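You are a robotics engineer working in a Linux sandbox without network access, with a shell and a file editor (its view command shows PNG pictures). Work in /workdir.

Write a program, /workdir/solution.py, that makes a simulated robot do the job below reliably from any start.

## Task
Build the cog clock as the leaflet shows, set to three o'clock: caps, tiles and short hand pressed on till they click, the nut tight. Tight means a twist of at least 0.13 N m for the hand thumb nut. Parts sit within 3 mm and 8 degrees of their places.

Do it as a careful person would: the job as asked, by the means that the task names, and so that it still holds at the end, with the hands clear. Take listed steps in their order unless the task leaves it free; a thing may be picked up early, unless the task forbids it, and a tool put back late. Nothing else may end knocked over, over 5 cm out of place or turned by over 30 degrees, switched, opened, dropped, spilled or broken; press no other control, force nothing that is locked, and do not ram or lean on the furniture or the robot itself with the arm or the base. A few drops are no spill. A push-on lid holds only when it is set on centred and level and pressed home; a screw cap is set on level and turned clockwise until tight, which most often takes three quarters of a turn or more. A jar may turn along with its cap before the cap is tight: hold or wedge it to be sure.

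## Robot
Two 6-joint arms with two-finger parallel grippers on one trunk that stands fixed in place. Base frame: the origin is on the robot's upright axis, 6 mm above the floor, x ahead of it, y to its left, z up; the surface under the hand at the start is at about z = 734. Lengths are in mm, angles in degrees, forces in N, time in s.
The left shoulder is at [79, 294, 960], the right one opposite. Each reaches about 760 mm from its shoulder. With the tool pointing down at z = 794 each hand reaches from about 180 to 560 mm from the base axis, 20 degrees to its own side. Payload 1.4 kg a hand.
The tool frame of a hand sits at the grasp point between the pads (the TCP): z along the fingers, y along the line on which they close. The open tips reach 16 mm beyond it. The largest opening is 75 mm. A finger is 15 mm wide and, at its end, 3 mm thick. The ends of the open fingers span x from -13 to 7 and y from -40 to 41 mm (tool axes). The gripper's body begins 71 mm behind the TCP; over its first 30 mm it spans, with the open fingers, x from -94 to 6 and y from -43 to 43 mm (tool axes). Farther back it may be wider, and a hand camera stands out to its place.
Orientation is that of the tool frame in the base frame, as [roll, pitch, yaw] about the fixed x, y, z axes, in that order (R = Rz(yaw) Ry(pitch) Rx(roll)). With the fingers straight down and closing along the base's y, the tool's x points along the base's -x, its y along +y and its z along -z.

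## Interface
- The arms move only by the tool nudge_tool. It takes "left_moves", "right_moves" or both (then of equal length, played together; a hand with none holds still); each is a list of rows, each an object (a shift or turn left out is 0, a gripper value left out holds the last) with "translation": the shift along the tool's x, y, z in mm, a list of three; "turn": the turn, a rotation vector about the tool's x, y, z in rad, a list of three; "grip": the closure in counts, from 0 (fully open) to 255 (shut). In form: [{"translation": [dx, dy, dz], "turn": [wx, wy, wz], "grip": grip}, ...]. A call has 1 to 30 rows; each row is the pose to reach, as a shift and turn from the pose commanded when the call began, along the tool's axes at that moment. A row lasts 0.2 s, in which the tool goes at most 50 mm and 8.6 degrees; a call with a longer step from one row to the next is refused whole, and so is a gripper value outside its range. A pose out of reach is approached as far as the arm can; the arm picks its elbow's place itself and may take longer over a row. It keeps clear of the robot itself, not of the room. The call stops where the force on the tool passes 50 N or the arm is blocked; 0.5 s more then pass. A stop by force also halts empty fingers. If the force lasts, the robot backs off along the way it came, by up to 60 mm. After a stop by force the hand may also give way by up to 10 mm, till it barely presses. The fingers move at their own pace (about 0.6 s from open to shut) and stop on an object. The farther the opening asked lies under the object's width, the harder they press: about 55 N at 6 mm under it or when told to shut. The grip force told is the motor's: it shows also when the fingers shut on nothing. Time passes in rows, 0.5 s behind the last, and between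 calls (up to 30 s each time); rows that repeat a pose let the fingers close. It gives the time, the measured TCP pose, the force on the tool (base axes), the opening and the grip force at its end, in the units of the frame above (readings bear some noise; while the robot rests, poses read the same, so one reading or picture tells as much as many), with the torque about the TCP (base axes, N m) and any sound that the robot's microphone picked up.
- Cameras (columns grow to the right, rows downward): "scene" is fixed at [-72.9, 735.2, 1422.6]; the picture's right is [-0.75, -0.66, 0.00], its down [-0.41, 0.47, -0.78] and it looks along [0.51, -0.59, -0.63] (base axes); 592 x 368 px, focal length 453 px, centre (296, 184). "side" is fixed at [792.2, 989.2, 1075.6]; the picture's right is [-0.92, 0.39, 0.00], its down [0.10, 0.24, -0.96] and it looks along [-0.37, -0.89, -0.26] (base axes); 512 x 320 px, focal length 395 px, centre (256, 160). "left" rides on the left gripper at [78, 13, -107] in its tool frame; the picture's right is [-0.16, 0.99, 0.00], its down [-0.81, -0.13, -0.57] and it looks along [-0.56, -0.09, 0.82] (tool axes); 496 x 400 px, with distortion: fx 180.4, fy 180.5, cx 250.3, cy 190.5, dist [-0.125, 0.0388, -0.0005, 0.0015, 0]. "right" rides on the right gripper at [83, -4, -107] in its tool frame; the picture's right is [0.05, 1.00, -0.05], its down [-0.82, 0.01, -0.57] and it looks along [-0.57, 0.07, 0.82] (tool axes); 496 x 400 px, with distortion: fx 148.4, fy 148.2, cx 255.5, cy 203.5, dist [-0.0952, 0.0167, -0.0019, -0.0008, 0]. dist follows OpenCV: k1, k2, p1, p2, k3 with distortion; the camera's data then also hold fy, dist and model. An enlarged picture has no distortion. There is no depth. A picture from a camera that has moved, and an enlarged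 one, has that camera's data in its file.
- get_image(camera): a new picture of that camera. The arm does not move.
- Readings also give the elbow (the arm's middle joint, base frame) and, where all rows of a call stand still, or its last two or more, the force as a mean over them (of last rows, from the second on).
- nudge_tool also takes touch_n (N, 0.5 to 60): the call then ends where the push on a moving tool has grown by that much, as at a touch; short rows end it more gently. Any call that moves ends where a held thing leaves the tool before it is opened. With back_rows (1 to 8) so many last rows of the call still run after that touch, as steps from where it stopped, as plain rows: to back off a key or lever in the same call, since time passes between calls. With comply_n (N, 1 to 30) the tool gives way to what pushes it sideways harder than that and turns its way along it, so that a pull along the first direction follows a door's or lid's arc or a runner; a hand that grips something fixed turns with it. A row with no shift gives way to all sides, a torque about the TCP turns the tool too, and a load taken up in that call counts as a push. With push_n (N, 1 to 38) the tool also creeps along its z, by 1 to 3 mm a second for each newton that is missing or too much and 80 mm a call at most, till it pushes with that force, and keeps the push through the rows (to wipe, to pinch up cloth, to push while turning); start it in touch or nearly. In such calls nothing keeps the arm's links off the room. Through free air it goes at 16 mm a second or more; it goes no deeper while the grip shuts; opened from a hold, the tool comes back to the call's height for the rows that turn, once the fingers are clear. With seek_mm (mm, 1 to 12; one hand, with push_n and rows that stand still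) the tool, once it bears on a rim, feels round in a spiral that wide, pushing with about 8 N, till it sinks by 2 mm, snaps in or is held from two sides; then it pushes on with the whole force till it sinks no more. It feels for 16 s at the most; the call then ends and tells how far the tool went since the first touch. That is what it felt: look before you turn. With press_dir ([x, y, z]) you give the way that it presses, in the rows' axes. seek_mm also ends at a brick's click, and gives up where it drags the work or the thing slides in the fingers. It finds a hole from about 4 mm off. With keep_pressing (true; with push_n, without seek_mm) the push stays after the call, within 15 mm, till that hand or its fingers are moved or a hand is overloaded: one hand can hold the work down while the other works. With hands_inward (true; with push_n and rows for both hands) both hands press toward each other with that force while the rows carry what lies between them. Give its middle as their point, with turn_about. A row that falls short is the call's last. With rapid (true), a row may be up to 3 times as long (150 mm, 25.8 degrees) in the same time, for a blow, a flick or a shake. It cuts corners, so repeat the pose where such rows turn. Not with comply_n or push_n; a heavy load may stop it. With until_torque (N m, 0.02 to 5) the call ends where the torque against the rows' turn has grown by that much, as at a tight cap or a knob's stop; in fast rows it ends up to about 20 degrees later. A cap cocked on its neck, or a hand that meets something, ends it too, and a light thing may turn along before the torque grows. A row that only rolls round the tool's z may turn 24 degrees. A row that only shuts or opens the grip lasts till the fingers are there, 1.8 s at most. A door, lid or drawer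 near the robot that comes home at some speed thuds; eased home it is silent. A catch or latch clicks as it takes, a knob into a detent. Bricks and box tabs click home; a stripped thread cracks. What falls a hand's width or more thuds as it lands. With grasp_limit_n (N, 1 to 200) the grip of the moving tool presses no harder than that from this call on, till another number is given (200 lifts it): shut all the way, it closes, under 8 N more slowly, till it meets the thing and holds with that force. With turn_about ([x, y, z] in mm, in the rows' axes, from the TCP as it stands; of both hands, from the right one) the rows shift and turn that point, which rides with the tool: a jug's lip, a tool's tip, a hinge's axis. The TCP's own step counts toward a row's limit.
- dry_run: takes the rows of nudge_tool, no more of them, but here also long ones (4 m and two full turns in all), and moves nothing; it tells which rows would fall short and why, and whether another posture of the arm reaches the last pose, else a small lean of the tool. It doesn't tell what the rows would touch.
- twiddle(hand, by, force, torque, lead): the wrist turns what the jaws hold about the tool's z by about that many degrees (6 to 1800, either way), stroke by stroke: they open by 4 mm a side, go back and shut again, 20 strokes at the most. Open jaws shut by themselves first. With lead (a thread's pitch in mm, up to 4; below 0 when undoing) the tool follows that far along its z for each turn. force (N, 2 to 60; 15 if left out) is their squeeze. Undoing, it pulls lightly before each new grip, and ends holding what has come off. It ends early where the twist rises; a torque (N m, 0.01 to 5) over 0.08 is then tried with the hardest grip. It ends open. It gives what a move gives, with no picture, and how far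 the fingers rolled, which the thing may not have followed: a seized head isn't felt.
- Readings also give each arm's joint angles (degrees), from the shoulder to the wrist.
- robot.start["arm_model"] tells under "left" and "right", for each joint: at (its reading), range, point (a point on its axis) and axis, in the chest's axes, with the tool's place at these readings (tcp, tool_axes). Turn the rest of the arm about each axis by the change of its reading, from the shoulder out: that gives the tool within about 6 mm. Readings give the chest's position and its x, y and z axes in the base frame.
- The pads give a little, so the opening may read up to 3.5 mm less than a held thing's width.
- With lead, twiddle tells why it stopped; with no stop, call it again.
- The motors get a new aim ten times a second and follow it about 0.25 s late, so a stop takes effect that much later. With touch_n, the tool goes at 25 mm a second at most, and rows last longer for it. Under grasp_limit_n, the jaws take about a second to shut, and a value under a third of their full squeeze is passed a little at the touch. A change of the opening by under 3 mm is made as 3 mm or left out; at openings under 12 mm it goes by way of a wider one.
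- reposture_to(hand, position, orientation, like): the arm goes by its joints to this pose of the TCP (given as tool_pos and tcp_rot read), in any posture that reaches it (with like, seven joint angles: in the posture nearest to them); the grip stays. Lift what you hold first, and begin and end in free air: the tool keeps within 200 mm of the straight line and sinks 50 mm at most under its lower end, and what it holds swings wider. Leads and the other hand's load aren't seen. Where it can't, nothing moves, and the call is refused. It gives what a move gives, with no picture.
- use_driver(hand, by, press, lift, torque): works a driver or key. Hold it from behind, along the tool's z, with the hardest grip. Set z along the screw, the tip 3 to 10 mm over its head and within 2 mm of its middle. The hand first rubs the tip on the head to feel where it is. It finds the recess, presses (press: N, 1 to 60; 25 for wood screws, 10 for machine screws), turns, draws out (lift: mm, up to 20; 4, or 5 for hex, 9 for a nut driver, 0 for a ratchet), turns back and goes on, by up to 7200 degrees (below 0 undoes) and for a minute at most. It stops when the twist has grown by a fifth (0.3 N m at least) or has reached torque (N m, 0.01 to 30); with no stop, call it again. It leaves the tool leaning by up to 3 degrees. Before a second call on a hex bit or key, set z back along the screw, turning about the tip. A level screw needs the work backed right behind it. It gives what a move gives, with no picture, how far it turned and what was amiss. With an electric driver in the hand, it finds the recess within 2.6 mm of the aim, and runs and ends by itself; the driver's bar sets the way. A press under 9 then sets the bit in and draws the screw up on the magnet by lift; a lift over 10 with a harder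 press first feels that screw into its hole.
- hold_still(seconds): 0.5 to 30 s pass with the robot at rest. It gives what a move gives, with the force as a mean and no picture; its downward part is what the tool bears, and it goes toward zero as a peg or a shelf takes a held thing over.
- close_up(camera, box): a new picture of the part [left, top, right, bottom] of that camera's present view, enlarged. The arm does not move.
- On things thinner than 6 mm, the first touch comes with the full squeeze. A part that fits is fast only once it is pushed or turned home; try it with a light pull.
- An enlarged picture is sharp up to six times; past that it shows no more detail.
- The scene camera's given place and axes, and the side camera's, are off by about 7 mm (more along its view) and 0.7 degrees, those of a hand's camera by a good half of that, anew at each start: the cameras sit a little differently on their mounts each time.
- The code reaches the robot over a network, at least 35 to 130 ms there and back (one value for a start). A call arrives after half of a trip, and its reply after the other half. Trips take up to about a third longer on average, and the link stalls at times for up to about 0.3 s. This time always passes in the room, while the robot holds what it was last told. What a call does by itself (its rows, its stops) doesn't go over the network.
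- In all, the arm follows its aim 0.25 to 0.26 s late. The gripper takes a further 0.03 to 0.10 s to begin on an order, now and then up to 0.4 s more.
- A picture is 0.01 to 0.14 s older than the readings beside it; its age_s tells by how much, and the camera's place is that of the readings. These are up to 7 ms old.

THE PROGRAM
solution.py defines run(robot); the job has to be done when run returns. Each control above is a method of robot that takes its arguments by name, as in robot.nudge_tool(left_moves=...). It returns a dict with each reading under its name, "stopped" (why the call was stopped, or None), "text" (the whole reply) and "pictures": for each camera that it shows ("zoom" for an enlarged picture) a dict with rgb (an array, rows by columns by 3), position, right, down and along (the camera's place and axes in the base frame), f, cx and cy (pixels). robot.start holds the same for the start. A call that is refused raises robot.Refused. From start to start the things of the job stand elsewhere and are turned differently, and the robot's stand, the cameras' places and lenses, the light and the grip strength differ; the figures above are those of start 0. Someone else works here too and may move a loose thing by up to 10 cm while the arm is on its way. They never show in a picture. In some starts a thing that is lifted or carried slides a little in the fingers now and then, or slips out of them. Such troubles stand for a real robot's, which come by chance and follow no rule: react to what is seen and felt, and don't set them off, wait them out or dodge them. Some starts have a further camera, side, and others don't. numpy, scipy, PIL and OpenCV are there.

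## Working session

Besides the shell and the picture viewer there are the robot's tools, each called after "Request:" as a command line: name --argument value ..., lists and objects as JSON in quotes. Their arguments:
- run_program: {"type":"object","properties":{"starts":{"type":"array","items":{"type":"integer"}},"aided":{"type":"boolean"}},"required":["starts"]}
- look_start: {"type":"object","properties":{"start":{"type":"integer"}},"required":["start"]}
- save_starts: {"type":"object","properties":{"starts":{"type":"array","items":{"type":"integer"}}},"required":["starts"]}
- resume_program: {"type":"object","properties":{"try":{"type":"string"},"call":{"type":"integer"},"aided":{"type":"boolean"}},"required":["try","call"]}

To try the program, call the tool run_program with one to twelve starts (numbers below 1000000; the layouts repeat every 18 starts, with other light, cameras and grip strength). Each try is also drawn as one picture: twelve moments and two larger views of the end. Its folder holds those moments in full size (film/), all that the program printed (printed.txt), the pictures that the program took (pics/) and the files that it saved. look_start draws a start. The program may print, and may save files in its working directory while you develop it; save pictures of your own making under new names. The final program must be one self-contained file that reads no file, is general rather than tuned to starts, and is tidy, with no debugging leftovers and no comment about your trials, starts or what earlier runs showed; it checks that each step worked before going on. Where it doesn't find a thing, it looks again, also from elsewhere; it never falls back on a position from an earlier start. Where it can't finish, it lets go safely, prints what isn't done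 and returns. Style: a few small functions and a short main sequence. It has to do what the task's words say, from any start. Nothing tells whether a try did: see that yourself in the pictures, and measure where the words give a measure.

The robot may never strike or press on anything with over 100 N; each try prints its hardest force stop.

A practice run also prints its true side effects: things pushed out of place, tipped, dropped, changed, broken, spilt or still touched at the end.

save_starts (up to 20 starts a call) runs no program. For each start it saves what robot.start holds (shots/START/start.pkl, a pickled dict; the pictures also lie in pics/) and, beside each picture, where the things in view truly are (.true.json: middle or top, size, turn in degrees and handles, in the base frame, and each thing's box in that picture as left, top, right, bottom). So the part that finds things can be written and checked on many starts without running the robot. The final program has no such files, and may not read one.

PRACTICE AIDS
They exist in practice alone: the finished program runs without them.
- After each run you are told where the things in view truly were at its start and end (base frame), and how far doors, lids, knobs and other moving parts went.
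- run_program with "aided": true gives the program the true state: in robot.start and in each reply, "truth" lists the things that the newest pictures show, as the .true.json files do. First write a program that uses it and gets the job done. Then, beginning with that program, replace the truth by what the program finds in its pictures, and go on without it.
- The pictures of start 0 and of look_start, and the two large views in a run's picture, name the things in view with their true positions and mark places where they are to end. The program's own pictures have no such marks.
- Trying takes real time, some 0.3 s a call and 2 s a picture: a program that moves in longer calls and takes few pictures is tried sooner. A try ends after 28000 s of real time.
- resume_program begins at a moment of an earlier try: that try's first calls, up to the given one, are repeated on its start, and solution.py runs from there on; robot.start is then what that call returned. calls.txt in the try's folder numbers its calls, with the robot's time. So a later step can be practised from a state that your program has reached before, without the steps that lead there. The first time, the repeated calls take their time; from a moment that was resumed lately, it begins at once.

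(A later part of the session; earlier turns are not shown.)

```bash
cd /workdir && wc -l src/*.py && cat src/h_arm.py src/k_plan.py
```

```text
   70 src/a_geometry.py
   91 src/b_edges.py
   88 src/c_kit.py
  212 src/d_view.py
   72 src/e_linkage.py
   47 src/f_hand.py
  119 src/g_bench.py
  187 src/h_arm.py
   92 src/i_calibrate.py
  133 src/j_find.py
  108 src/k_plan.py
  348 src/l_handle.py
 1567 total
# ---------------------------------------------------------------- moving and looking

class Setback(Exception):
    """A step did not work out; it may be tried again."""


def between(a, b, share):
    return at(a[:3, 3] + share * (b[:3, 3] - a[:3, 3]), turn(share * turn_of(b @ inverse(a))) @ a)


def paced(poses, stride, sweep=7.5):
    """Even steps of at most stride mm and sweep degrees along a line of poses, without its first."""
    costs = [max(norm(b[:3, 3] - a[:3, 3]) / stride, norm(turn_of(b @ inverse(a))) / sweep, 1e-6)
             for a, b in zip(poses, poses[1:])]
    total = np.r_[0, np.cumsum(costs)]
    marks = np.interp(np.linspace(0, total[-1], int(total[-1]) + 2)[1:-1], total, range(len(poses)))
    return [between(poses[int(mark)], poses[int(mark) + 1], mark % 1) for mark in marks] + [poses[-1]]


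class Arm:
    """One arm. Its poses are true ones: the motors' readings with the joints' offsets added."""

    LAG = np.array([.2, .5, .45, .7, .7, .8])  # degrees by which friction holds each joint back
    GIVE = np.degrees(1 / np.array([300, 330, 400, 28, 28, 28]))  # degrees for each N m

    def __init__(self, robot, side, bench):
        self.robot, self.side, self.bench = robot, side, bench
        self.linkage = Linkage(robot.start["arm_model"][side], robot.start["chest position"])
        self.lens, self.offsets = robot.start["pictures"][side], np.zeros(6)
        self.partner, self.parked, self.clicked = None, False, False
        self.note(robot.start)
        self.order, self.order_known, self.jaws = self.reading, False, WIDEST
        self.bracket = self.mount = inverse(self.reading) @ camera_pose(self.lens)
        self.part, self.hold = None, None

    def note(self, reply):
        attitude = Rotation.from_euler("xyz", reply[f"{self.side}_tcp_rot"], degrees=True).as_matrix()
        self.reading, self.opening = at(reply[f"{self.side}_tool_pos"], attitude), reply[f"{self.side}_opening"]
        self.force, self.reply = np.array(reply[f"{self.side}_contact_force"]), reply
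        self.listen(reply)

    def twist(self, point):
        """The torque on the hand (N m) about the upright through a point."""
        return self.reply[f"{self.side}_wrist_torque"][2] + np.cross(self.pose[:3, 3] - point, self.force)[2] / 1000

    def listen(self, reply):
        self.clicked |= bool(re.search("heard:.*(snap|click)", reply.get("text") or ""))

    def offset(self, pose, sign=1):
        return self.linkage.forward(self.linkage.angles(pose) + sign * self.offsets)

    @property
    def pose(self):
        return self.offset(self.reading)

    @property
    def aim(self):
        return self.offset(self.order)

    def play(self, poses, jaws=None, **options):
        """Goes through the poses, one to a row where the steps allow it."""
        self.jaws = self.jaws if jaws is None else jaws
        marks = [self.order] + [self.offset(self.within_reach(pose), -1) for pose in poses]
        orders = [order for pair in zip(marks, marks[1:]) for order in paced(pair, 48, 8.3)]
        for first in range(0, len(orders), 30):
            steps = inverse(self.order) @ orders[first:first + 30]
            rows = [{"translation": step[:3, 3].tolist(), "turn": np.radians(turn_of(step)).tolist(),
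                     "grip": round(255 * (1 - self.jaws / WIDEST))} for step in steps]
            self.note(self.robot.nudge_tool(**{f"{self.side}_moves": rows}, **options))
            self.order = orders[first + len(rows) - 1]
            if self.reply["stopped"] or "out of reach" in self.reply["text"]:
                self.order, self.order_known = self.reading, False
                break

    def grip(self, jaws, **options):
        self.play([self.aim] * 2, jaws, **options)

    def glide(self, pose, stride=10):
        self.play(paced([self.aim, pose], stride))

    def creep(self, pose):
        """Makes up for what the fingertips fall short of the pose."""
        for _ in range(3):
            error = apply(pose, FINGERTIP * Z) - apply(self.pose, FINGERTIP * Z)
            if norm(error) < 1:
                break
            self.glide(shift(np.clip(error, -2.5, 2.5)) @ self.aim)

    def shaken(self, pose):
        """A dying shake about the pose, which frees the joints of their friction."""
        angles = self.linkage.angles(pose)
        sizes = np.linspace(1.8, .5, 8) * (-1) ** np.arange(8)
        return [self.linkage.forward(angles + size * self.LAG) for size in sizes] + [pose]

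    def stirred(self, start, end):
        """A way between two poses on which the wrist makes the fingertips circle by a few millimetres."""
        return [self.linkage.forward(self.linkage.angles(self.within_reach(between(start, end, row / 10)))
                                     + 1.7 * self.LAG * [0, 0, 0, np.cos(1.4 * row), np.sin(1.4 * row), 0])
                for row in range(11)] + [end]

    def loaded(self, pose, force):
        """The pose to order so that the fingertips, held back at this pose, push with the force (a vector)."""
        angles = self.linkage.angles(pose)
        torques = self.linkage.torques(angles, apply(pose, FINGERTIP * Z), force)
        return self.linkage.forward(angles + self.GIVE * torques)

    def within_reach(self, pose):
        """The pose, leant outward about the fingertips as far as it takes to reach it."""
        axis, tip = turn(self.linkage.heading(pose[:3, 3]) * Z)[:3, 1], apply(pose, FINGERTIP * Z)
        for lean in range(60):
            leant = shift(tip) @ turn(-lean * axis) @ shift(-tip) @ pose
            if self.linkage.solve(leant[None])[1][0] > 0:
                return leant
        raise Setback(f"the {self.side} arm cannot reach there")

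    def anchor(self):
        """Orders the present pose outright, since rows count from the last order and a stop leaves it unknown."""
        attitude = Rotation.from_matrix(self.order[:3, :3]).as_euler("xyz", degrees=True)
        self.note(self.robot.reposture_to(hand=self.side, position=self.order[:3, 3].tolist(),
                                          orientation=attitude.tolist(),
                                          like=list(self.reply[f"{self.side}_joint angles"])))
        self.order_known = True

    def park(self):
        if not self.parked:
            self.cross(at(self.linkage.points[0] * [1, 1.2, 0] + [250, 0, 980], tool_attitude(0)))
            self.parked = True

    def travel(self, goal, **options):
        self.partner.park()
        self.parked = False
        self.cross(goal, **options)

    def cross(self, goal, jaws=None, settle=False):
        """Goes up, across and down to the goal, no higher than it takes to clear everything."""
        start, bench = self.aim, self.bench
        line = np.array([self.linkage.forward(angles) for angles in
                         np.linspace(self.linkage.angles(start), self.linkage.angles(goal), 50)])
        points = hand_points(max(self.opening, jaws or 0), self.mount)
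        if self.part:
            points = np.vstack([points, apply(self.hold, self.part.points)])
        room = bench.headroom(bench.relief(14, self.part), points, line)
        heights = line[:, 2, 3] + np.maximum(16 - room, 0)
        line[:, 2, 3] = np.minimum(np.maximum.accumulate(heights), np.maximum.accumulate(heights[::-1])[::-1])
        up, across, down = ([self.within_reach(pose) for pose in leg] for leg in
                            (paced([start, line[0]], 5), line, paced([line[-1], goal], 5)))
        rows = paced([start] + up, 20) + up[-1:]
        if not self.order_known:
            self.play(rows)
            self.anchor()
            rows = []
        rows += paced(across, 30) + across[-1:] + paced(across[-1:] + down, 15)
        self.play(rows + (self.shaken(rows[-1]) if settle else rows[-1:]), jaws)
        if self.reply["stopped"]:
            raise Setback(self.reply["stopped"])

    def look(self, centre, radius):
        """An enlarged picture of what lies within the radius of a point."""
        lens, middle = self.lens, apply(inverse(self.pose @ self.mount), centre)
        rim = middle + radius * np.array([X, -X, .8 * Y, -.8 * Y])
        rays = np.c_[np.clip(rim[:, :2] / max(middle[2], 1), -1.8, 1.8), np.ones(4)]
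        matrix = np.array([[lens["f"], 0, lens["cx"]], [0, lens["fy"], lens["cy"]], [0, 0, 1]])
        pixels = cv2.projectPoints(rays, np.zeros(3), np.zeros(3), matrix, np.array(lens["dist"]))[0][:, 0]
        low, high = np.clip([pixels.min(0), pixels.max(0)], 0, lens["rgb"].shape[1::-1]).round()
        if min(high - low) < 12:
            raise Setback("the place is out of the camera's sight")
        reply = self.robot.close_up(camera=self.side, box=np.r_[low, high].tolist())
        self.listen(reply)
        picture = reply["pictures"]["zoom"]
        tool = self.offset(camera_pose(picture) @ inverse(self.bracket))
        view = View(picture, tool @ self.mount)
        for corners in gripper_blocks(self.opening):
            view.cover(apply(tool, corners + .7 * np.sign(corners - corners.mean(0))))
        return view

    def viewpoints(self, centre, distance):
        """Poses from which the camera sees the point past the fingertips, the most upright first."""
        heading = self.linkage.heading(centre)
        choices = sorted(itertools.product(range(-10, 61, 5), (0, -20, 20), (0, -40, 40, -80, 80)),
                         key=lambda c: abs(c[0]) + abs(c[1]) + abs(c[2]) / 4)
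        sight = self.mount[:3, 3] + distance * unit(np.array([-.17, 0, 1]))
        poses = np.array([shift(centre) @ tool_attitude(heading, lean) @ turn(sway * X) @ turn(roll * Z) @ shift(-sight)
                          for lean, sway, roll in choices])
        poses = poses[self.linkage.solve(poses)[1] > 8]
        return poses[self.bench.headroom(self.bench.relief(14), hand_points(WIDEST, self.mount), poses) > 25]



# ---------------------------------------------------------------- choosing grips

def tumbled(part):
    return part.pose is not None and tilt(part.pose) > 55


def grips(part, any_way=False):
    """Poses of the tool in the part's frame, by heading and lean, with the fingertips just above its foot."""
    def grip(heading, lean):
        x, sine = np.clip(lean / 8 - 1, -6, 4), np.sin(np.radians(lean))
        if any_way:
            return shift(part.middle) @ tool_attitude(heading, lean) @ shift(1, 0, 1 - FINGERTIP)
        rise = part.collar + max((5 - x) * sine, (-8 - x) * sine)
        return shift(rise * Z) @ tool_attitude(heading, lean) @ shift(-x, 0, -FINGERTIP)

    return np.array([[grip(heading, lean) for lean in (range(-180, 180, 5) if any_way else range(-40, 61, 5))]
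                     for heading in range(0, 360, 90 if part.kind == "tile" else 15)])


def width(part, grip):
    return part.sides[abs(grip[..., :2, 1]).argmax(-1)]


def strain(arm, tools):
    """How awkward each pose of the tool is for the arm; infinite where it cannot be had."""
    angles, margin = arm.linkage.solve(tools.reshape(-1, 4, 4))
    lean = angle(-tools[..., 2, :3].reshape(-1, 3), np.array([.14, 0, 1]))
    cost = (lean / 20) ** 2 + (np.maximum(55 - angles[:, 2], 0) / 16) ** 2 + (angles[:, 5] / 120) ** 2
    return np.where((margin > 2) & (lean < 50), cost + 4 / np.maximum(margin, 1), np.inf).reshape(tools.shape[:-2])


def trouble(arm, part, pose, holds):
    """The strain of each grip with the part at this pose, and the lack of room for it."""
    tools, widths, bench = pose @ holds, width(part, holds), arm.bench
    cost = strain(arm, tools)
    for margin, most in ((1.5, np.inf), (6, 1)):
        relief = bench.relief(margin, part)
        for size in np.unique(widths):
            some = (widths == size) & (cost < np.inf)
            lack = np.maximum(-bench.headroom(relief, hand_points(size + PLAY, arm.mount), tools[some]), 0)
            cost[some] += np.minimum((lack / 3) ** 2, most)
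    return cost


def seating_trouble(arm, part, holds):
    cost = 2 * trouble(arm, part, arm.bench.panel @ part.seat, holds)
    return cost.min(0) if part.round else cost


def resting_lean(holds):
    """The tool's lean for setting the part down, upright or else on its side, and how unwelcome that is."""
    lean = np.degrees(np.arctan2(-holds[..., 2, 0], -holds[..., 2, 2]))
    on_side = abs(lean - 7) > 78
    lean = lean - 90 * np.sign(lean) * on_side
    return np.clip(lean, -33, 47), ((lean - np.clip(lean, -33, 47)) / 12) ** 2 + 14 * on_side


def choose_grip(arms, part, detour):
    """The best arm and grip for the part, and whether it can go to its seat without being set down on the way."""
    holds, plans = grips(part, tumbled(part)), []
    seatings = [np.array(99.) if tumbled(part) else seating_trouble(arm, part, holds) for arm in arms]
    by_stages = min(seating.min() for seating in seatings) + detour + resting_lean(holds)[1]
    points = apply(part.pose, part.points)
    resting = shift(np.clip((arms[0].bench.ground(points) - points[:, 2]).max(), 0, 6) * Z) @ part.pose
    for arm, seating in zip(arms, seatings):
        direct = (seating < by_stages) & (not tumbled(part))
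        costs = trouble(arm, part, resting, holds) + np.where(direct, seating, by_stages)
        for missed in part.missed:
            costs += 8 * np.exp(4 * (((resting @ holds) * missed)[..., :3, :3].sum((-1, -2)) - 3))
        plans.append((costs.min(), arm, holds.reshape(-1, 4, 4)[costs.argmin()], direct.flat[costs.argmin()]))
    cost, *plan = min(plans, key=lambda plan: plan[0])
    if cost == np.inf:
        part.lose(part.pose)
        raise Setback(f"the {part.name} is out of reach")
    return plan


def choose_seat(arm):
    """The held part's pose on the panel; a round one is turned as suits the arm."""
    part, spins = arm.part, SPINS[::3] if arm.part.round else SPINS[:1]
    costs = trouble(arm, part, arm.bench.panel @ part.seat, spins @ inverse(arm.hold))
    return part.seat @ spins[costs.argmin()], costs.min()


def choose_rest(arms, arm):
    """A pose of the tool that sets the held part on the mat where it is easily taken again for its seat."""
    part, bench, holds = arm.part, arm.bench, grips(arm.part)
    carried = apply(arm.hold, part.points[::2])
    points = np.vstack([hand_points(arm.opening + PLAY, arm.mount), carried])
    attitude = tool_attitude(0, resting_lean(inverse(arm.hold))[0])
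    above = shift(*-apply(attitude @ arm.hold, part.middle)[:2], -apply(attitude, points)[:, 2].min()) @ attitude
    spots = apply(bench.mat_pose, [(x, y, 0) for x in range(-320, 321, 20) for y in range(-140, 141, 20)])
    spots = spots[(bench.inset(spots) > 30) & (norm(spots - bench.panel[:3, 3]) > PANEL_RADIUS + 40)]
    places = (np.array([shift(spot) for spot in spots])[:, None] @ SPINS[::10]).reshape(-1, 4, 4)
    onward = []
    for taker in arms:
        seating = np.broadcast_to(seating_trouble(taker, part, holds), holds.shape[:2]).ravel()
        best = seating.argsort(kind="stable")[:24:3] if part.round else seating.argsort()[:6]
        tools = (places @ level(above @ arm.hold))[:, None] @ holds.reshape(-1, 4, 4)[best]
        onward.append((strain(taker, tools) + seating[best]).min(1))
    costs = strain(arm, places @ above) + np.min(onward, 0)
    best = costs.argsort()[:800]
    tools, costs = places[best] @ above, costs[best]
    for margin, weight in ((6, 10), (20, 1)):
        costs += weight * np.clip(-bench.headroom(bench.relief(margin, part), points, tools) - .5, 0, 2)
    return tools[costs.argmin()]
```

```bash
cd /workdir && cat src/l_handle.py
```

```text
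# ---------------------------------------------------------------- taking parts and setting them down

def squared(part, hold):
    """The part's pose in the hand once the pads have centred it and turned it flush."""
    across = hold[1, :3] * [1, 1, 0]
    if part.kind == "tile":
        across = across * (abs(across) == abs(across).max())
    attitude = swing(hold[:3, :3] @ unit(across), Y) @ hold
    return at(apply(hold, part.middle) * [1, 0, 1], attitude) @ shift(-part.middle)


def alike(part, pose, other):
    """The pose; a round part's is turned about its axis to come nearest to the other."""
    poses = pose @ (SPINS if part.round else SPINS[:1])
    return poses[(poses * other)[:, :3, :3].sum((1, 2)).argmax()]


def check_grasp(arm):
    if arm.part and arm.opening < 1:
        part, arm.part = arm.part, None
        part.lose(arm.pose @ arm.hold)
        raise Setback(f"the {part.name} is not in the fingers")


def find_slipped(view, part, tool, hold):
    """The best match for a part that has tipped or slid in the fingers, marked down by how far: (merit, pose)."""
    pads = (FINGERTIP - 3) * Z
    guesses = [tool @ shift(pads) @ turn(tip * Y) @ shift(-pads) @ hold for tip in range(-42, 43, 7)]
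    guesses += [view.spin(part.shape, view.slide(part.hub, guess, 6, .5)[0][1]) for guess in guesses if part.hub]
    quality, pose = match(view, part.shape, guesses, 5, (4, 4, 2), grain=.5, tries=5)
    change = inverse(tool @ hold) @ pose
    return (quality > .33) * (quality - .06 - .03 * norm(change[:3, 3]) - .003 * tilt(change)), pose


def sight_held(arm):
    """Measures how the part sits in the fingers, unless it is hidden, and returns the picture."""
    check_grasp(arm)
    part = arm.part
    view = arm.look(apply(arm.pose @ arm.hold, part.middle), part.radius + 16)
    tool = view.pose @ inverse(arm.mount)
    shape, in_sight = arm.bench.unhidden(view, part.shape, tool @ arm.hold)
    hits = [match(view, shape, [tool @ arm.hold], 2, (1, 2, .3), grain=.35, tries=2)] if in_sight > .5 else [(0, None)]
    if in_sight > .8 and hits[0][0] < .42:
        hits.append(find_slipped(view, part, tool, arm.hold))
    quality, pose = max(hits, key=lambda hit: hit[0])
    if quality > .13:
        arm.hold = inverse(tool) @ pose
    elif in_sight > .8:
        raise Setback(f"the {part.name} does not sit right in the fingers")
    return view


def approach(arms, part, detour):
    """Brings a hand over the part and makes sure of it from close by: (arm, tool pose, whether it suits the seat)."""
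    for attempt in range(4):
        just_seen = part.pose is None and attempt > 1
        if part.pose is None:
            search(arms, part)
        arm, grip, direct = choose_grip(arms, part, detour)
        before = part.pose
        arm.travel(shift(24 * Z) @ before @ grip, jaws=width(part, grip) + PLAY)
        part.lose(before)
        view = arm.look(part.last_seen, part.radius + 25)
        expected = rate(view, part, *match(view, part.shape, [before], 18, (2, 4, 8)))
        identify(view, arm.bench, part.last_seen, True, [expected])
        if part.pose is None and just_seen:
            part.pose = before
        if part.pose is not None:
            change = inverse(before) @ alike(part, part.pose, before)
            if norm(change[:3, 3]) < 20 and norm(turn_of(change)) < 10:
                return arm, before @ change @ grip, direct
    raise Setback(f"the {part.name} is hard to make out")


def pick(arm, part, goal):
    arm.play(paced([arm.aim, shift(14 * Z) @ goal], 8) + paced([shift(14 * Z) @ goal, shift(-Z) @ goal], 5))
    arm.creep(goal)
    arm.hold = squared(part, inverse(arm.pose) @ part.pose)
    part.lose(part.pose)
    arm.grip(0)
    arm.part = part
    arm.glide(shift(18 * Z) @ arm.aim)
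    if arm.opening < 1:
        part.missed.append(goal)
    sight_held(arm)


def let_go(arm):
    if arm.part:
        arm.part.lose(arm.pose @ arm.hold)
    arm.part = None
    arm.grip(min(arm.opening + PLAY, WIDEST))
    arm.glide(shift(22 * Z) @ arm.aim, 8)


def set_down(arms, arm):
    """Puts the held part on the mat, from where it can be taken with a better grip or by the other hand."""
    part, goal = arm.part, choose_rest(arms, arm)
    arm.travel(shift(8 * Z) @ goal)
    arm.glide(shift(-3 * Z) @ goal, 3)
    check_grasp(arm)
    pose = arm.pose @ arm.hold
    let_go(arm)
    part.pose = level(pose) if tilt(pose) < 35 else None


# ---------------------------------------------------------------- putting parts on the panel

def track_panel(arm, *closer):
    """The panel's pose as this hand sees it now; closer pictures sharpen it."""
    bench, shape = arm.bench, arm.bench.dial()
    views = [arm.look(bench.panel[:3, 3], 150), *closer]
    for view in views if arm.part else []:
        view.cover(apply(arm.pose @ arm.hold, arm.part.points))
    quality, pose = match(views[0], shape, [bench.panel @ turn(by * Z) for by in (-2, 0, 2)], 10, (1.5, 1.5, 4),
                          tries=1)
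    if quality < .3:
        rough = bench.panel
        for span in (40, 12):
            rough = fit_rim(views[0], rough, 114 * bench.scale, span)
        guesses = [guess @ turn(by * Z) for guess in (pose, rough) for by in range(-14, 15, 2)]
        quality, pose = match(views[0], shape, guesses, 6, (2, 2, 5))
    if quality < .18 or tilt(pose) > 6:
        raise Setback("the panel is not to be made out")
    pose = fit(views, shape, pose, (1, 1, 3), (4, 2))
    bench.move_panel(at((*pose[:2, 3], bench.panel[2, 3]), level(pose)))
    return pose


def sight_seat(arm, seat):
    """Where the seat is, and where the held part is from there."""
    panel = track_panel(arm, sight_held(arm))
    place = alike(arm.part, panel @ seat, arm.pose @ arm.hold)
    return place, (inverse(place) @ arm.pose @ arm.hold)[:3, 3]


def thread_on(arm, seat):
    """Works the held part down its pin until it rests, and returns the tool's pose for the part fully home."""
    part, bias, misses = arm.part, np.zeros(2), 0
    rests_at = 5.5 if part.kind == "nut" else 3.6 if part.clicks else 2.5
    arm.travel(arm.bench.panel @ seat @ shift((part.pin + 7) * Z) @ inverse(arm.hold))
    arm.clicked = False
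    place, error = sight_seat(arm, seat)
    while misses < 8:
        on_pin = error[2] < part.pin - 1.5 and norm(error[:2]) < 4.5
        height = error[2] if on_pin else part.pin
        aside = bias + polar(min(max(misses - 1, 0), 2.5), 2.4 * misses)[0]
        start, end = (place @ shift(*aside, z) @ inverse(arm.hold) for z in (height + 2, max(height - 7, -1)))
        arm.play(paced([arm.aim, start], 4) + arm.stirred(start, end))
        if part.clicks and arm.clicked:
            return arm.pose
        place, error = sight_seat(arm, seat)
        if error[2] < rests_at and norm(error[:2]) < 3.5:
            return place @ inverse(arm.hold)
        if error[2] > height - 2 or norm(error[:2]) > 4.5:
            bias, misses = np.clip(bias - .5 * error[:2], -3, 3), misses + 1
    raise Setback(f"the {part.name} does not go onto its pin")


def press(arm, home):
    """Pushes straight down, harder and harder, until it clicks; the orders follow the arm as its joints give."""
    for force in (12, 22, 29, 33, 36, 39, 42, 44, 44):
        if arm.clicked or arm.reply["stopped"] or norm(arm.force) > 40:
            break
        goal = arm.loaded(home if force < 30 else arm.pose, -force * Z)
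        arm.play([between(arm.aim, goal, share) for share in (.35, .7, 1)])
    arm.play([between(arm.aim, home, share) for share in (.35, .7, 1)])


def press_from_above(arm, part):
    """Presses on the part's top with the fingertips; they straddle the spindle where it stands in the way."""
    top = apply(part.pose, 2 * part.middle)
    tools = np.array([shift(top) @ tool_attitude(heading, lean) @ shift(-min(lean / 2, 4), 0, -FINGERTIP)
                      for heading in range(0, 360, 10) for lean in range(0, 55, 5)])
    tool = inverse(arm.bench.panel) @ tools[strain(arm, tools).argmin()]
    arm.travel(arm.bench.panel @ shift(max(part.pin - 4, 8) * Z) @ tool, jaws=12 if part.hub else 0, settle=True)
    home = track_panel(arm) @ tool
    arm.glide(shift(2 * Z) @ home, 4)
    arm.creep(shift(3 * Z) @ home)
    arm.glide(shift(-4 * Z) @ arm.aim, 2)
    press(arm, home)
    arm.glide(shift(25 * Z) @ home)


def sight_seated(arm, part, pose):
    """How well the part is seen at its seat, and its pose from there."""
    place = track_panel(arm) @ part.seat
    pose = at(place[:3, 3], level(pose))
    guesses = [pose @ turn(by * Z) @ turn(droop * Y) for by in (-12, -6, -3, 0, 3, 6, 12)
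               for droop in ((0, 5, 10) if part.kind == "hand" else (0,))]
    view = arm.look(apply(pose, part.middle), part.radius + 20)
    shape, in_sight = arm.bench.unhidden(view, part.shape, pose)
    quality, pose = match(view, shape, guesses, 6, (2, 4, 2), grain=.5, tries=9) if in_sight > .7 else (0, pose)
    return quality, inverse(place) @ pose


def confirm(arm, part, pose):
    """Checks that the part sits squarely on its pin with the fingers off it; returns its height over its seat."""
    quality, error = sight_seated(arm, part, pose)
    if quality < .25 or norm(error[:2, 3]) > 3:
        for viewpoint in arm.viewpoints(pose[:3, 3], 260)[:1]:
            arm.travel(viewpoint)
            quality, error = sight_seated(arm, part, pose)
    askew = quality > .2 and not part.round and abs(turn_of(error)[2]) > 5 + 3 * arm.clicked
    if askew or not arm.clicked and (quality < .2 or norm(error[:2, 3]) > 4):
        part.lose(arm.bench.panel @ part.seat @ error)
        raise Setback(f"the {part.name} does not sit squarely on its pin")
    return error[2, 3]


def mount(arm, seat):
    part = arm.part
    home = thread_on(arm, seat)
    if part.clicks:
        press(arm, home)
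    pose = arm.pose @ arm.hold
    let_go(arm)
    confirm(arm, part, pose)
    part.pose, part.done = arm.bench.panel @ part.seat, True
    for _ in range(3):
        if part.clicks and not arm.clicked:
            press_from_above(arm, part)
            confirm(arm, part, pose)
    if part.clicks and not arm.clicked:
        print(f"No click was heard from the {part.name}.")


def build_in(arms, part):
    """Fetches the part and puts it on its pin, starting afresh after each setback."""
    for attempt in range(12):
        try:
            for arm in arms:
                check_grasp(arm)
                if arm.part:
                    set_down(arms, arm)
            arm, goal, direct = approach(arms, part, 4 + 2 * attempt)
            pick(arm, part, goal)
            seat, cost = choose_seat(arm)
            if direct and cost < 8 + attempt:
                return mount(arm, seat)
        except Setback as setback:
            print(f"Trying again: {setback}.")
            if part.done:
                part.lose(part.pose)
    raise Setback(f"the {part.name} could not be put on")


# ---------------------------------------------------------------- the nut

PITCH = .7  # mm for each turn
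TIGHT = .24  # N m over the arm's own friction: well past the 0.13 asked for, and short of turning the panel


def nut_grip(panel, nut, heading, lean, rise):
    return at(apply(panel @ nut.seat, rise * Z), swing(Z, panel[:3, 2]) @ tool_attitude(heading, lean)) @ shift(
        -lean / 12, 0, -FINGERTIP)


def choose_stroke(arms, nut):
    """The arm, lean and headings, in clockwise order, for the longest easy stroke about the spindle."""
    plans = []
    for arm, lean, half in itertools.product(arms, range(5, 40, 5), (32, 48, 64)):
        headings = arm.linkage.heading(nut.pose[:3, 3]) + np.arange(half, -half - 1, -8)
        tools = np.array([nut_grip(arm.bench.panel, nut, heading, lean, 5) for heading in headings])
        plans.append((strain(arm, tools).max() + 120 / half, arm, lean, headings))
    return min(plans, key=lambda plan: plan[0])[1:]


def turn_nut(arm, stroke, twists):
    """Makes one stroke, in small steps and bearing on the panel once the twist rises; tells whether it is tight."""
    done, rises = 1, np.subtract(twists, np.median(twists))
    while done < len(stroke) and not arm.reply["stopped"]:
        count, push = (1, 16) if rises[-4:].max() > .09 else (4, 7)
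        arm.play([arm.loaded(pose, -push * Z) for pose in stroke[done:done + count]])
        twists.append(arm.twist(arm.bench.panel[:3, 3]))
        done, rises = min(done + count, len(stroke)), np.subtract(twists, np.median(twists))
        if rises[-2:].mean() > TIGHT or np.median(rises[-12:]) > .7 * TIGHT:
            arm.play([stroke[done - 1]])
            return True
    arm.play([arm.aim] + stroke[done - 1::-1], arm.opening + PLAY + 2)
    return False


def screw_down(arms, nut):
    """Screws the nut down stroke by stroke; each stroke also draws the panel back to where it stood."""
    arm, lean, headings = choose_stroke(arms, nut)
    bench, twists, arm.clicked = arm.bench, [.06], False
    arm.travel(nut_grip(bench.panel, nut, headings[0], lean, 22), jaws=nut.sides[0] + PLAY)
    origin = track_panel(arm)
    for turned in np.arange(0, 12 * 360, np.ptp(headings)):
        panel, rise = track_panel(arm), max(6 - PITCH * turned / 360, 2.5)
        back = np.clip((origin - panel)[:3, 3] * [.3, .3, 0], -3, 3)
        stroke = [shift(share * back) @ nut_grip(panel, nut, heading, lean, rise)
                  for share, heading in zip(np.linspace(0, 1, len(headings)), headings)]
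        arm.glide(stroke[0], 5)
        arm.creep(stroke[0])
        arm.grip(0)
        if arm.opening < nut.sides[0] / 2:
            let_go(arm)
            confirm(arm, nut, nut.pose)
        elif turn_nut(arm, stroke, twists):
            let_go(arm)
            if confirm(arm, nut, nut.pose) < 2.5:
                return
            raise Setback("the nut binds before it is down")
    raise Setback("the nut does not come tight")


def tighten(arms, nut):
    for _ in range(3):
        try:
            if not nut.done:
                build_in(arms, nut)
            return screw_down(arms, nut)
        except Setback as setback:
            print(f"Trying again: {setback}.")
    raise Setback("the nut could not be screwed down")


# ---------------------------------------------------------------- the job

def withdraw(arms):
    for arm in sorted(arms, key=lambda arm: arm.parked):
        for _ in range(3):
            try:
                check_grasp(arm)
                if arm.part:
                    set_down(arms, arm)
                arm.park()
            except (Setback, arm.robot.Refused) as setback:
                print(f"While withdrawing: {setback}.")


def run(robot):
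    bench = Bench()
    left, right = arms = [Arm(robot, side, bench) for side in ("left", "right")]
    left.partner, right.partner = right, left
    try:
        calibrate(arms, bench)
        survey(arms, bench)
        for part in bench.parts:
            build_in(arms, part)
        tighten(arms, bench.parts[-1])
    except (Setback, robot.Refused) as setback:
        missing = [part.name for part in bench.parts if not part.done]
        print(f"Not done: {setback}. The nut is not tight; still to be put on: {', '.join(missing) or 'nothing'}.")
    withdraw(arms)
```

```bash
cd /workdir && cat src/a_geometry.py src/c_kit.py src/e_linkage.py src/f_hand.py src/g_bench.py
```

```text
"""Builds the cog clock: finds each part by its edges, then steers it onto its pin by sight and touch."""
import itertools
import re

import cv2
import numpy as np
from scipy.optimize import least_squares
from scipy.spatial.transform import Rotation

X, Y, Z = np.eye(3)


# ---------------------------------------------------------------- poses (4 x 4, mm and degrees)

def shift(*offset):
    pose = np.eye(4)
    pose[:3, 3] = np.ravel(offset)
    return pose


def turn(vector):
    pose = np.eye(4)
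    pose[:3, :3] = cv2.Rodrigues(np.radians(vector))[0]
    return pose


def turn_of(pose):
    return Rotation.from_matrix(pose[:3, :3]).as_rotvec(degrees=True)


def at(position, attitude):
    pose = np.eye(4)
    pose[:3, :3], pose[:3, 3] = attitude[:3, :3], position
    return pose


def inverse(pose):
    return at(-pose[:3, :3].T @ pose[:3, 3], pose.T)


def apply(pose, points):
    return np.asarray(points, float) @ pose[:3, :3].T + pose[:3, 3]


def norm(vectors):
    return np.linalg.norm(vectors, axis=-1)


def unit(vectors):
    return vectors / (norm(vectors)[..., None] + 1e-12)


def angle(a, b):
    return np.degrees(np.arccos(np.clip(unit(a) @ unit(b), -1, 1)))


def tilt(pose):
    return angle(pose[:3, 2], Z)


def level(pose):
    return at(pose[:3, 3], swing(pose[:3, 2], Z) @ pose)


def swing(a, b):
    """The shortest turn that takes direction a to direction b."""
    axis = np.cross(a, b)
    return turn(unit(axis if norm(axis) > 1e-9 else np.cross(a, [.6, .7, .4])) * angle(a, b))


# ---------------------------------------------------------------- the kit, at its nominal size

FACE_HEIGHT, PANEL_RADIUS, MAT_THICKNESS, MAT_BORDER = 28, 120, 11, 8


def polar(radius, angles):
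    return np.c_[radius * np.cos(angles), radius * np.sin(angles)]


def on_dial(hour, radius, height=0):
    """A place in the panel's frame: z up from its face, y toward twelve o'clock."""
    return shift(radius * np.sin(hour * np.pi / 6), radius * np.cos(hour * np.pi / 6), height)


def panel_shape():
    def pin(radius, foot, top):
        return solid(circle(1, 12), [(radius, foot), (radius, top - 1.2), (radius - 1.2, top)], True)

    edges = [flat(circle(114, 120), 0, -1, 9), flat(circle(118, 120), 0, 1, 9), pin(2, 57, 64.6),
             solid(circle(1, 24), [(7, 0), (7, 40)], True), solid(circle(1, 18), [(4.5, 40), (4.5, 47.5)], True)]
    posts = [(0, 0, 7, 0, 40), (0, 0, 4.5, 40, 56), (0, 0, 2, 56, 65)]
    for hour in range(12):
        if hour % 3:
            edges.append(moved(flat(circle(3, 12), 0, 1), on_dial(hour, 100)))
        else:
            edges.append(moved(pin(2.5, 0, 5.8), on_dial(hour, 98)))
            posts.append((*on_dial(hour, 98)[:2, 3], 2.5, 0, 5))
    for hour in range(0, 12, 2):
        place, (collar, top) = on_dial(hour, 50), (1, 11) if hour % 4 else (14, 32)
        edges += [moved(flat(circle(6, 24), collar, 1), place), moved(pin(2.5, collar, top), place)]
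        posts += [(*place[:2, 3], 6, 0, collar), (*place[:2, 3], 2.5, collar, top)]
    return Shape(edges, posts)


def cog_shape(teeth, spokes, radius):
    flanks = 2 * np.pi / teeth * np.add.outer(np.arange(teeth), [-.308, -.141, .141, .308]).ravel()
    edges = [flat(polar(radius - np.tile([4, 0, 0, 4], teeth), flanks), 4, step=3),
             solid(circle(), [(8.9, 4), (8.9, 11.8)], True), flat(circle(2.95, 16), 12.2, -1)]
    half, across = np.pi / spokes, np.linspace(-1, 1, 7)
    for middle in half * np.arange(1, 2 * spokes, 2):
        window = [polar(r, middle + steps * (half - 2 / r))
                  for r, steps in ((radius - 9.1, across), (11.6, across[::-2]))]
        edges.append(flat(np.vstack(window), 4, step=2.5))
    return Shape(edges, [(0, 0, radius, 0, 4), (0, 0, 8.9, 4, 12)])


def strokes(lines, width, z):
    boxes = []
    for a, b in np.array(lines, float):
        side = unit(b - a)[::-1] * [width / 2, -width / 2]
        boxes.append(np.float32([a + side, b + side, b - side, a - side]))
    edges = np.vstack([flat(box, z, -1) for box in boxes])
    return edges[[all(cv2.pointPolygonTest(box, tuple(p), True) < .05 for box in boxes) for p in edges[:, :2]]]


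def hole_below(radius):
    return moved(flat(circle(radius, 20), 0), turn(180 * X))


def tile_shape(numeral, length):
    letters = {"I": (3.6, [(0, 0)]), "V": (9, [(0, -3.35), (0, 3.35)]), "X": (9, [(-3.7, 3.7), (3.7, -3.7)])}
    x, lines = -sum(letters[letter][0] for letter in numeral) / 2, []
    for width, legs in map(letters.get, numeral):
        lines += [[(x + width / 2 + foot, -6), (x + width / 2 + head, 6)] for foot, head in legs]
        x += width
    underline = [[(1.9 - length / 2, -7.4), (length / 2 - 1.9, -7.4)]]
    return Shape([solid(rounded_box(length, 18, 2), [(1, 0), (1, 10)]), hole_below(2.7),
                  strokes(lines, 2.06, 10.4), strokes(underline, 1.28, 10.4)],
                 [(k * (length / 2 - 9), 0, 9, 0, 10) for k in (-1, 1)])


def hand_shape(length, neck, spade, height, hole):
    half = [(neck + 7, spade), (neck, 1.8), (8, 2.8), (-8, 3.5), (-16, 4.1)]
    outline = np.array([(length, 0)] + half + [(x, -y) for x, y in half[::-1]])
    blade = [(x, 0, 1.5, 0, 2) for x in np.arange(-14, length - 2, 6)]
    return Shape([solid(outline, [(1, 0), (1, 2)]), solid(circle(), [(9, 0), (9, height)]), flat(hole, height, -1, 1)],
                 [(0, 0, 9, -1, height)] + blade)


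def cap_shape():
    return Shape([solid(circle(), [(8, .5), (8, 9), (5, 11)]), hole_below(2.7)], [(0, 0, 8, 0, 9)])


def nut_shape():
    return Shape([solid(circle(), [(8.6, .8), (8.6, 9.2), (7.8, 10)]), flat(circle(3.05, 16), 10),
                  flat(circle(2.3, 16), 9.3, -1), hole_below(2.5)], [(0, 0, 8.6, .8, 9.2)])


# ---------------------------------------------------------------- the arms

DOWN = np.diag([-1., 1, -1, 1])


def tool_attitude(heading, lean=0):
    """Fingers down, the camera on the side away from the heading; lean tips the fingers along the heading."""
    return turn(heading * Z) @ turn(-lean * Y) @ DOWN


class Linkage:
    """Forward and inverse kinematics of an arm's six joints."""

    HOME = np.array([0., 0, 90, 90, 90, 0])

    def __init__(self, model, chest):
        used = [0, 1, 3, 4, 5, 6]
        self.low, self.high = np.array(model["range"])[used].T
        self.zero, self.axes = np.array(model["at"])[used], unit(np.array(model["axis"])[used])
        self.points = np.array(model["point"])[used] + chest
        attitude = Rotation.from_matrix(np.transpose(model["tool_axes"])).as_matrix()
        self.tool = at(np.add(model["tcp"], chest), attitude)
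        links = self.links(self.HOME)
        self.points = np.array([apply(link, point) for link, point in zip(links, self.points)])
        self.axes = np.array([link[:3, :3] @ axis for link, axis in zip(links, self.axes)]).round()
        self.tool, self.zero = links[-1] @ self.tool, self.HOME
        self.wrist = np.r_[self.points[5, :2], self.points[4, 2], 1]

    def links(self, angles):
        turns = [shift(point) @ turn(axis * change) @ shift(-point)
                 for point, axis, change in zip(self.points, self.axes, angles - self.zero)]
        return list(itertools.accumulate(turns, np.matmul))

    def forward(self, angles):
        return self.links(angles)[-1] @ self.tool

    def torques(self, angles, point, force):
        """What the joints bear (N m) when the hand pushes with this force at this point."""
        return np.array([link[:3, :3] @ axis @ np.cross(point - apply(link, origin), force) / 1000
                         for link, origin, axis in zip(self.links(angles), self.points, self.axes)])

    def heading(self, point):
        x, y = point[:2] - self.points[0, :2]
        return np.degrees(np.arctan2(y, x))

    def solve(self, poses):
        """Joint angles for a stack of tool poses, and the degrees left to the nearest limit (< 0: out of reach)."""
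        base, shoulder, elbow, pitch = self.points[:4]
        change = poses @ inverse(self.tool)
        wrist = (change @ self.wrist)[:, :3] - base
        out = norm(wrist[:, :2])
        heading = np.arctan2(wrist[:, 1], wrist[:, 0]) - (self.wrist[1] - base[1]) / out
        attitude = Rotation.from_rotvec(np.outer(-heading, Z)) * Rotation.from_matrix(change[:, :3, :3])
        slope, sway, roll = attitude.as_euler("YXZ").T

        def planar(vector):
            return vector[0] - 1j * vector[2]

        upper, fore, hand = planar(elbow - shoulder), planar(pitch - elbow), planar(self.wrist[:3] - pitch)
        span = out - 1j * wrist[:, 2] - planar(shoulder - base) - hand * np.exp(1j * slope)
        cosine = (abs(span) ** 2 - abs(upper) ** 2 - abs(fore) ** 2) / (2 * abs(upper * fore))
        bend = np.arccos(np.clip(cosine, -1, 1))
        fold = bend - np.angle(fore / upper)
        lift = np.angle(span / (upper + fore * np.exp(1j * fold)))
        angles = self.HOME + self.axes.sum(1) * np.degrees(np.c_[heading, lift, fold, slope - lift - fold, sway, roll])
        stretch = np.where(cosine < 1, np.degrees(bend) - 8, -8 - 100 * (cosine - 1))
        return angles, np.minimum(np.minimum(angles - self.low, self.high - angles).min(1), stretch)

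    def angles(self, pose):
        return self.solve(pose[None])[0][0]


# ---------------------------------------------------------------- the gripper, in its tool frame

WIDEST, FINGERTIP = 75, 16
PLAY = 12  # how much wider than a part the jaws stand when they come for it or leave it
FINGER = [(-71, -94, 6, 20), (-55, -94, 6, 20), (-45, -58, 6, 20), (-35, -41, 6, 16.8), (-12.6, -26.4, 6, 7.45),
          (14.5, -8.8, 6, 2.54), (16, -7.86, 4.5, 1.54)]  # sections: z, from x, to x, thickness


def finger_sections(opening, side):
    inner = opening / 2 + .2
    return [(np.array([(back, inner), (front, inner), (front, inner + thick), (back, inner + min(thick, 5))])[::side]
             * [1, side], z) for z, back, front, thick in FINGER]


def fingers_shape(opening):
    edges = np.vstack([loft(finger_sections(opening, side)[3:]) for side in (1, -1)])
    edges[:, 12] = OUTLINE
    return Shape([edges[edges[:, 2] > -34]])


def block(low, high):
    (x0, y0, z0), (x1, y1, z1) = low, high
    return np.array([(x, y, z) for z in (z0, z1) for x, y in ((x0, y0), (x1, y0), (x1, y1), (x0, y1))], float)


def gripper_blocks(opening):
    """The fingers and their housing, as blocks of eight corners."""
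    rings = [[np.c_[polygon, [z] * 4] for polygon, z in finger_sections(opening, side)] for side in (1, -1)]
    return [np.vstack(pair) for finger in rings for pair in zip(finger, finger[1:])] + [
        block((-94, -45, -130), (6, 45, -71))]


def skin(corners, step):
    """Points all over the faces of a block."""
    cube = corners[[0, 1, 3, 2, 4, 5, 7, 6]].reshape(2, 2, 2, 3)
    shares = [np.linspace([1, 0], [0, 1], int(norm(np.diff(cube, axis=k)).max() / step) + 2) for k in range(3)]
    points = np.einsum("ai,bj,ck,ijkn->abcn", *shares, cube)
    return points[np.pad(np.zeros(np.subtract(points.shape[:3], 2), bool), 1, constant_values=True)]


def hand_points(opening, mount):
    camera = apply(mount, block((-15, -15, -33), (15, 15, 0)))
    rod, wrist = block((0, -8, -128), (85, 8, -112)), block((-84, -40, -280), (-4, 40, -130))
    return np.vstack([skin(corners, 4 if corners[:, 2].min() > -40 else 9)
                      for corners in gripper_blocks(opening) + [camera, rod]] + [skin(wrist, 25)])


# ---------------------------------------------------------------- what stands on the bench

NOMINAL_PANEL = panel_shape()
WARMTH = {"teal": -.5, "silver": 0, "copper": .8, "blue": -.5, "red": .8, "gold": .7,
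          "cap": .8, "tile": .12, "short": .1, "long": .1, "nut": .65}


class Part:
    """A piece of the kit. Its frame lies at the foot of its hole; pose is None while its place is not known."""

    def __init__(self, name, kind, shape, seat, pin_top, sides, height, scale):
        self.name, self.kind, self.shape = name, kind, shape.scaled(scale)
        self.seat, self.pin = at(seat[:3, 3] * scale, seat), (pin_top - seat[2, 3]) * scale
        self.sides, self.middle = np.multiply(sides, scale), height * scale / 2 * Z
        self.collar = {"cog": 4.3, "cap": 3, "tile": 3.3}.get(kind, 2.1)  # the fingertips' height over its foot
        self.points = np.vstack([self.shape.edges[::2, :3], self.shape.edges[1::4, :3] * [1, 1, 0]])
        self.radius, self.warmth = norm(self.points[:, :2]).max(), WARMTH[name.split()[0]]
        self.hub = self.shape.turned_part(21 if kind == "cog" else 10) if kind in ("cog", "hand") else None
        self.round = kind in ("cog", "cap", "nut")
        self.clicks = kind in ("cap", "tile") or name == "short hand"
        self.pose, self.trust, self.last_seen, self.done = None, 0, None, False
        self.missed = []  # poses of the tool in which the fingers shut on nothing

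    def lose(self, pose):
        self.pose, self.trust, self.last_seen, self.done = None, 0, apply(pose, self.middle), False


def kit(scale):
    """The parts in the leaflet's order, with the sides and heights between which the fingers can take them."""
    cogs = [("teal", 6, 16, 6, 28), ("silver", 2, 24, 4, 27.5), ("copper", 10, 20, 5, 29),
            ("blue", 4, 22, 5, 27), ("red", 8, 14, 3, 26.5), ("gold", 12, 18, 6, 29)]
    tiles = [("IX", 9, 27), ("VI", 6, 24), ("III", 3, 21), ("XII", 12, 30)]
    rows = [(f"{colour} cog", "cog", cog_shape(*form), on_dial(hour, 50, 1 if hour % 4 else 14),
             11 if hour % 4 else 32, (18, 18), 12) for colour, hour, *form in cogs]
    rows += [(f"cap at {hour}", "cap", cap_shape(), on_dial(hour, 50, 26), 32, (16, 16), 11) for hour in (4, 8, 12)]
    rows += [(f"tile {numeral}", "tile", tile_shape(numeral, length), on_dial(hour, 98), 6, (length, 18), 10)
             for numeral, hour, length in tiles]
    rows += [("short hand", "hand", hand_shape(60.3, 36.2, 7, 9, circle(4.9)), shift(0, 0, 40), 65, (18, 18), 9),
             ("long hand", "hand", hand_shape(86.3, 62.2, 5, 8, rounded_box(8, 5.54, .01)),
              shift(0, 0, 49) @ turn(90 * Z), 65, (18, 18), 8),
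             ("nut", "nut", nut_shape(), shift(0, 0, 57), 65, (17, 17), 10)]
    return [Part(*row, scale) for row in rows]


class Bench:
    """The panel's pose, the parts, and a map of how high things stand."""

    CELL, CORNER, CELLS = 1.5, np.array([140, -560]), (520, 820)

    def __init__(self):
        self.panel, self.scale, self.shape, self.parts = None, 1., NOMINAL_PANEL, []
        self.mat_pose, self.mat = None, np.array([[-370., -160], [370, 150]])

    def set_out(self, panel, scale):
        self.panel, self.scale, self.mat_pose = panel, scale, panel @ shift(-FACE_HEIGHT * scale * Z)
        self.shape, self.parts = NOMINAL_PANEL.scaled(scale), kit(scale)

    def move_panel(self, pose):
        self.panel = pose
        for part in self.parts:
            if part.done:
                part.pose = pose @ part.seat

    def cells(self, points):
        return np.clip((points[..., :2] - self.CORNER) / self.CELL, 0, np.subtract(self.CELLS, 1)).round().astype(int)

    def local(self, points):
        return (points[..., :2] - self.mat_pose[:2, 3]) @ self.mat_pose[:2, :2]

    def inset(self, points):
        """How far the points lie within the mat's edge."""
        local = self.local(points)
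        return np.minimum(local - self.mat[0], self.mat[1] - local).min(-1)

    def ground(self, points):
        return self.mat_pose[2, 3] - MAT_THICKNESS * (self.inset(points) < 0)

    def dial(self):
        """The panel's shape with the caps, as far as the parts on it leave it in sight."""
        built = [part for part in self.parts if part.done]
        posts = [(*apply(part.seat, (x, y, 0))[:2], radius, foot + part.seat[2, 3], top + part.seat[2, 3])
                 for part in built for x, y, radius, foot, top in part.shape.posts]
        caps = [moved(part.shape.edges, part.seat) for part in built if part.kind == "cap"]
        return Shape([self.shape.edges] + caps, self.shape.posts + posts)

    def unhidden(self, view, shape, pose):
        """The shape without the edges that the clock hides from the camera, and the share that is left."""
        local, eye = inverse(self.panel) @ pose, apply(inverse(self.panel), view.pose[:3, 3])
        posts = [np.add(post, (0, 0, 1.5, 0, 1.5)) for post in self.dial().posts if norm(post[:2] - local[:2, 3]) > 14]
        rest = Shape([shape.edges[~behind(apply(local, shape.edges[:, :3]), eye, posts)]], shape.posts)
        return rest, len(view.edges(rest, pose)[0]) / max(len(view.edges(shape, pose)[0]), 1)

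    def relief(self, margin, without=None):
        """Heights over a grid of the bench, with the leaflet and the robot's shelf, all widened by the margin."""
        if self.panel is None:
            return np.zeros(self.CELLS, np.float32)
        places = np.moveaxis(np.indices(self.CELLS), 0, -1) * self.CELL + self.CORNER
        heights = np.float32(self.ground(places) + np.clip((self.local(places)[..., 1] - 240) * 2.4, 0, 300))
        heights[places[..., 0] < 170] = 895
        for thing, pose in [(self, self.panel)] + [(part, part.pose) for part in self.parts if part is not without]:
            posts = thing.shape.posts + [(0, 0, PANEL_RADIUS * self.scale, 0, 0)] * (thing is self)
            for x, y, radius, foot, top in posts if pose is not None else []:
                ends = apply(pose, [(x, y, foot), (x, y, top)])
                (i, j), (k, m) = self.cells(ends.mean(0) + [[-radius - 2], [radius + 2]])
                inside = norm(places[i:k, j:m] - ends.mean(0)[:2]) < radius + .5
                summit = ends[:, 2].max() + radius * norm(pose[:2, 2])
                heights[i:k, j:m] = np.maximum(heights[i:k, j:m], inside * summit)
        width = 2 * round(margin / self.CELL) + 1
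        return cv2.dilate(heights, cv2.getStructuringElement(cv2.MORPH_ELLIPSE, (width, width)))

    def headroom(self, relief, points, poses):
        """For each of the poses, the least height of the points over the relief."""
        if len(poses) > 100:
            return np.concatenate([self.headroom(relief, points, half) for half in np.array_split(poses, 2)])
        placed = np.float32(points) @ np.float32(poses[:, :3, :3].transpose(0, 2, 1)) + poses[:, None, :3, 3]
        cells = self.cells(placed)
        return (placed[..., 2] - relief[cells[..., 0], cells[..., 1]]).min(1)
```

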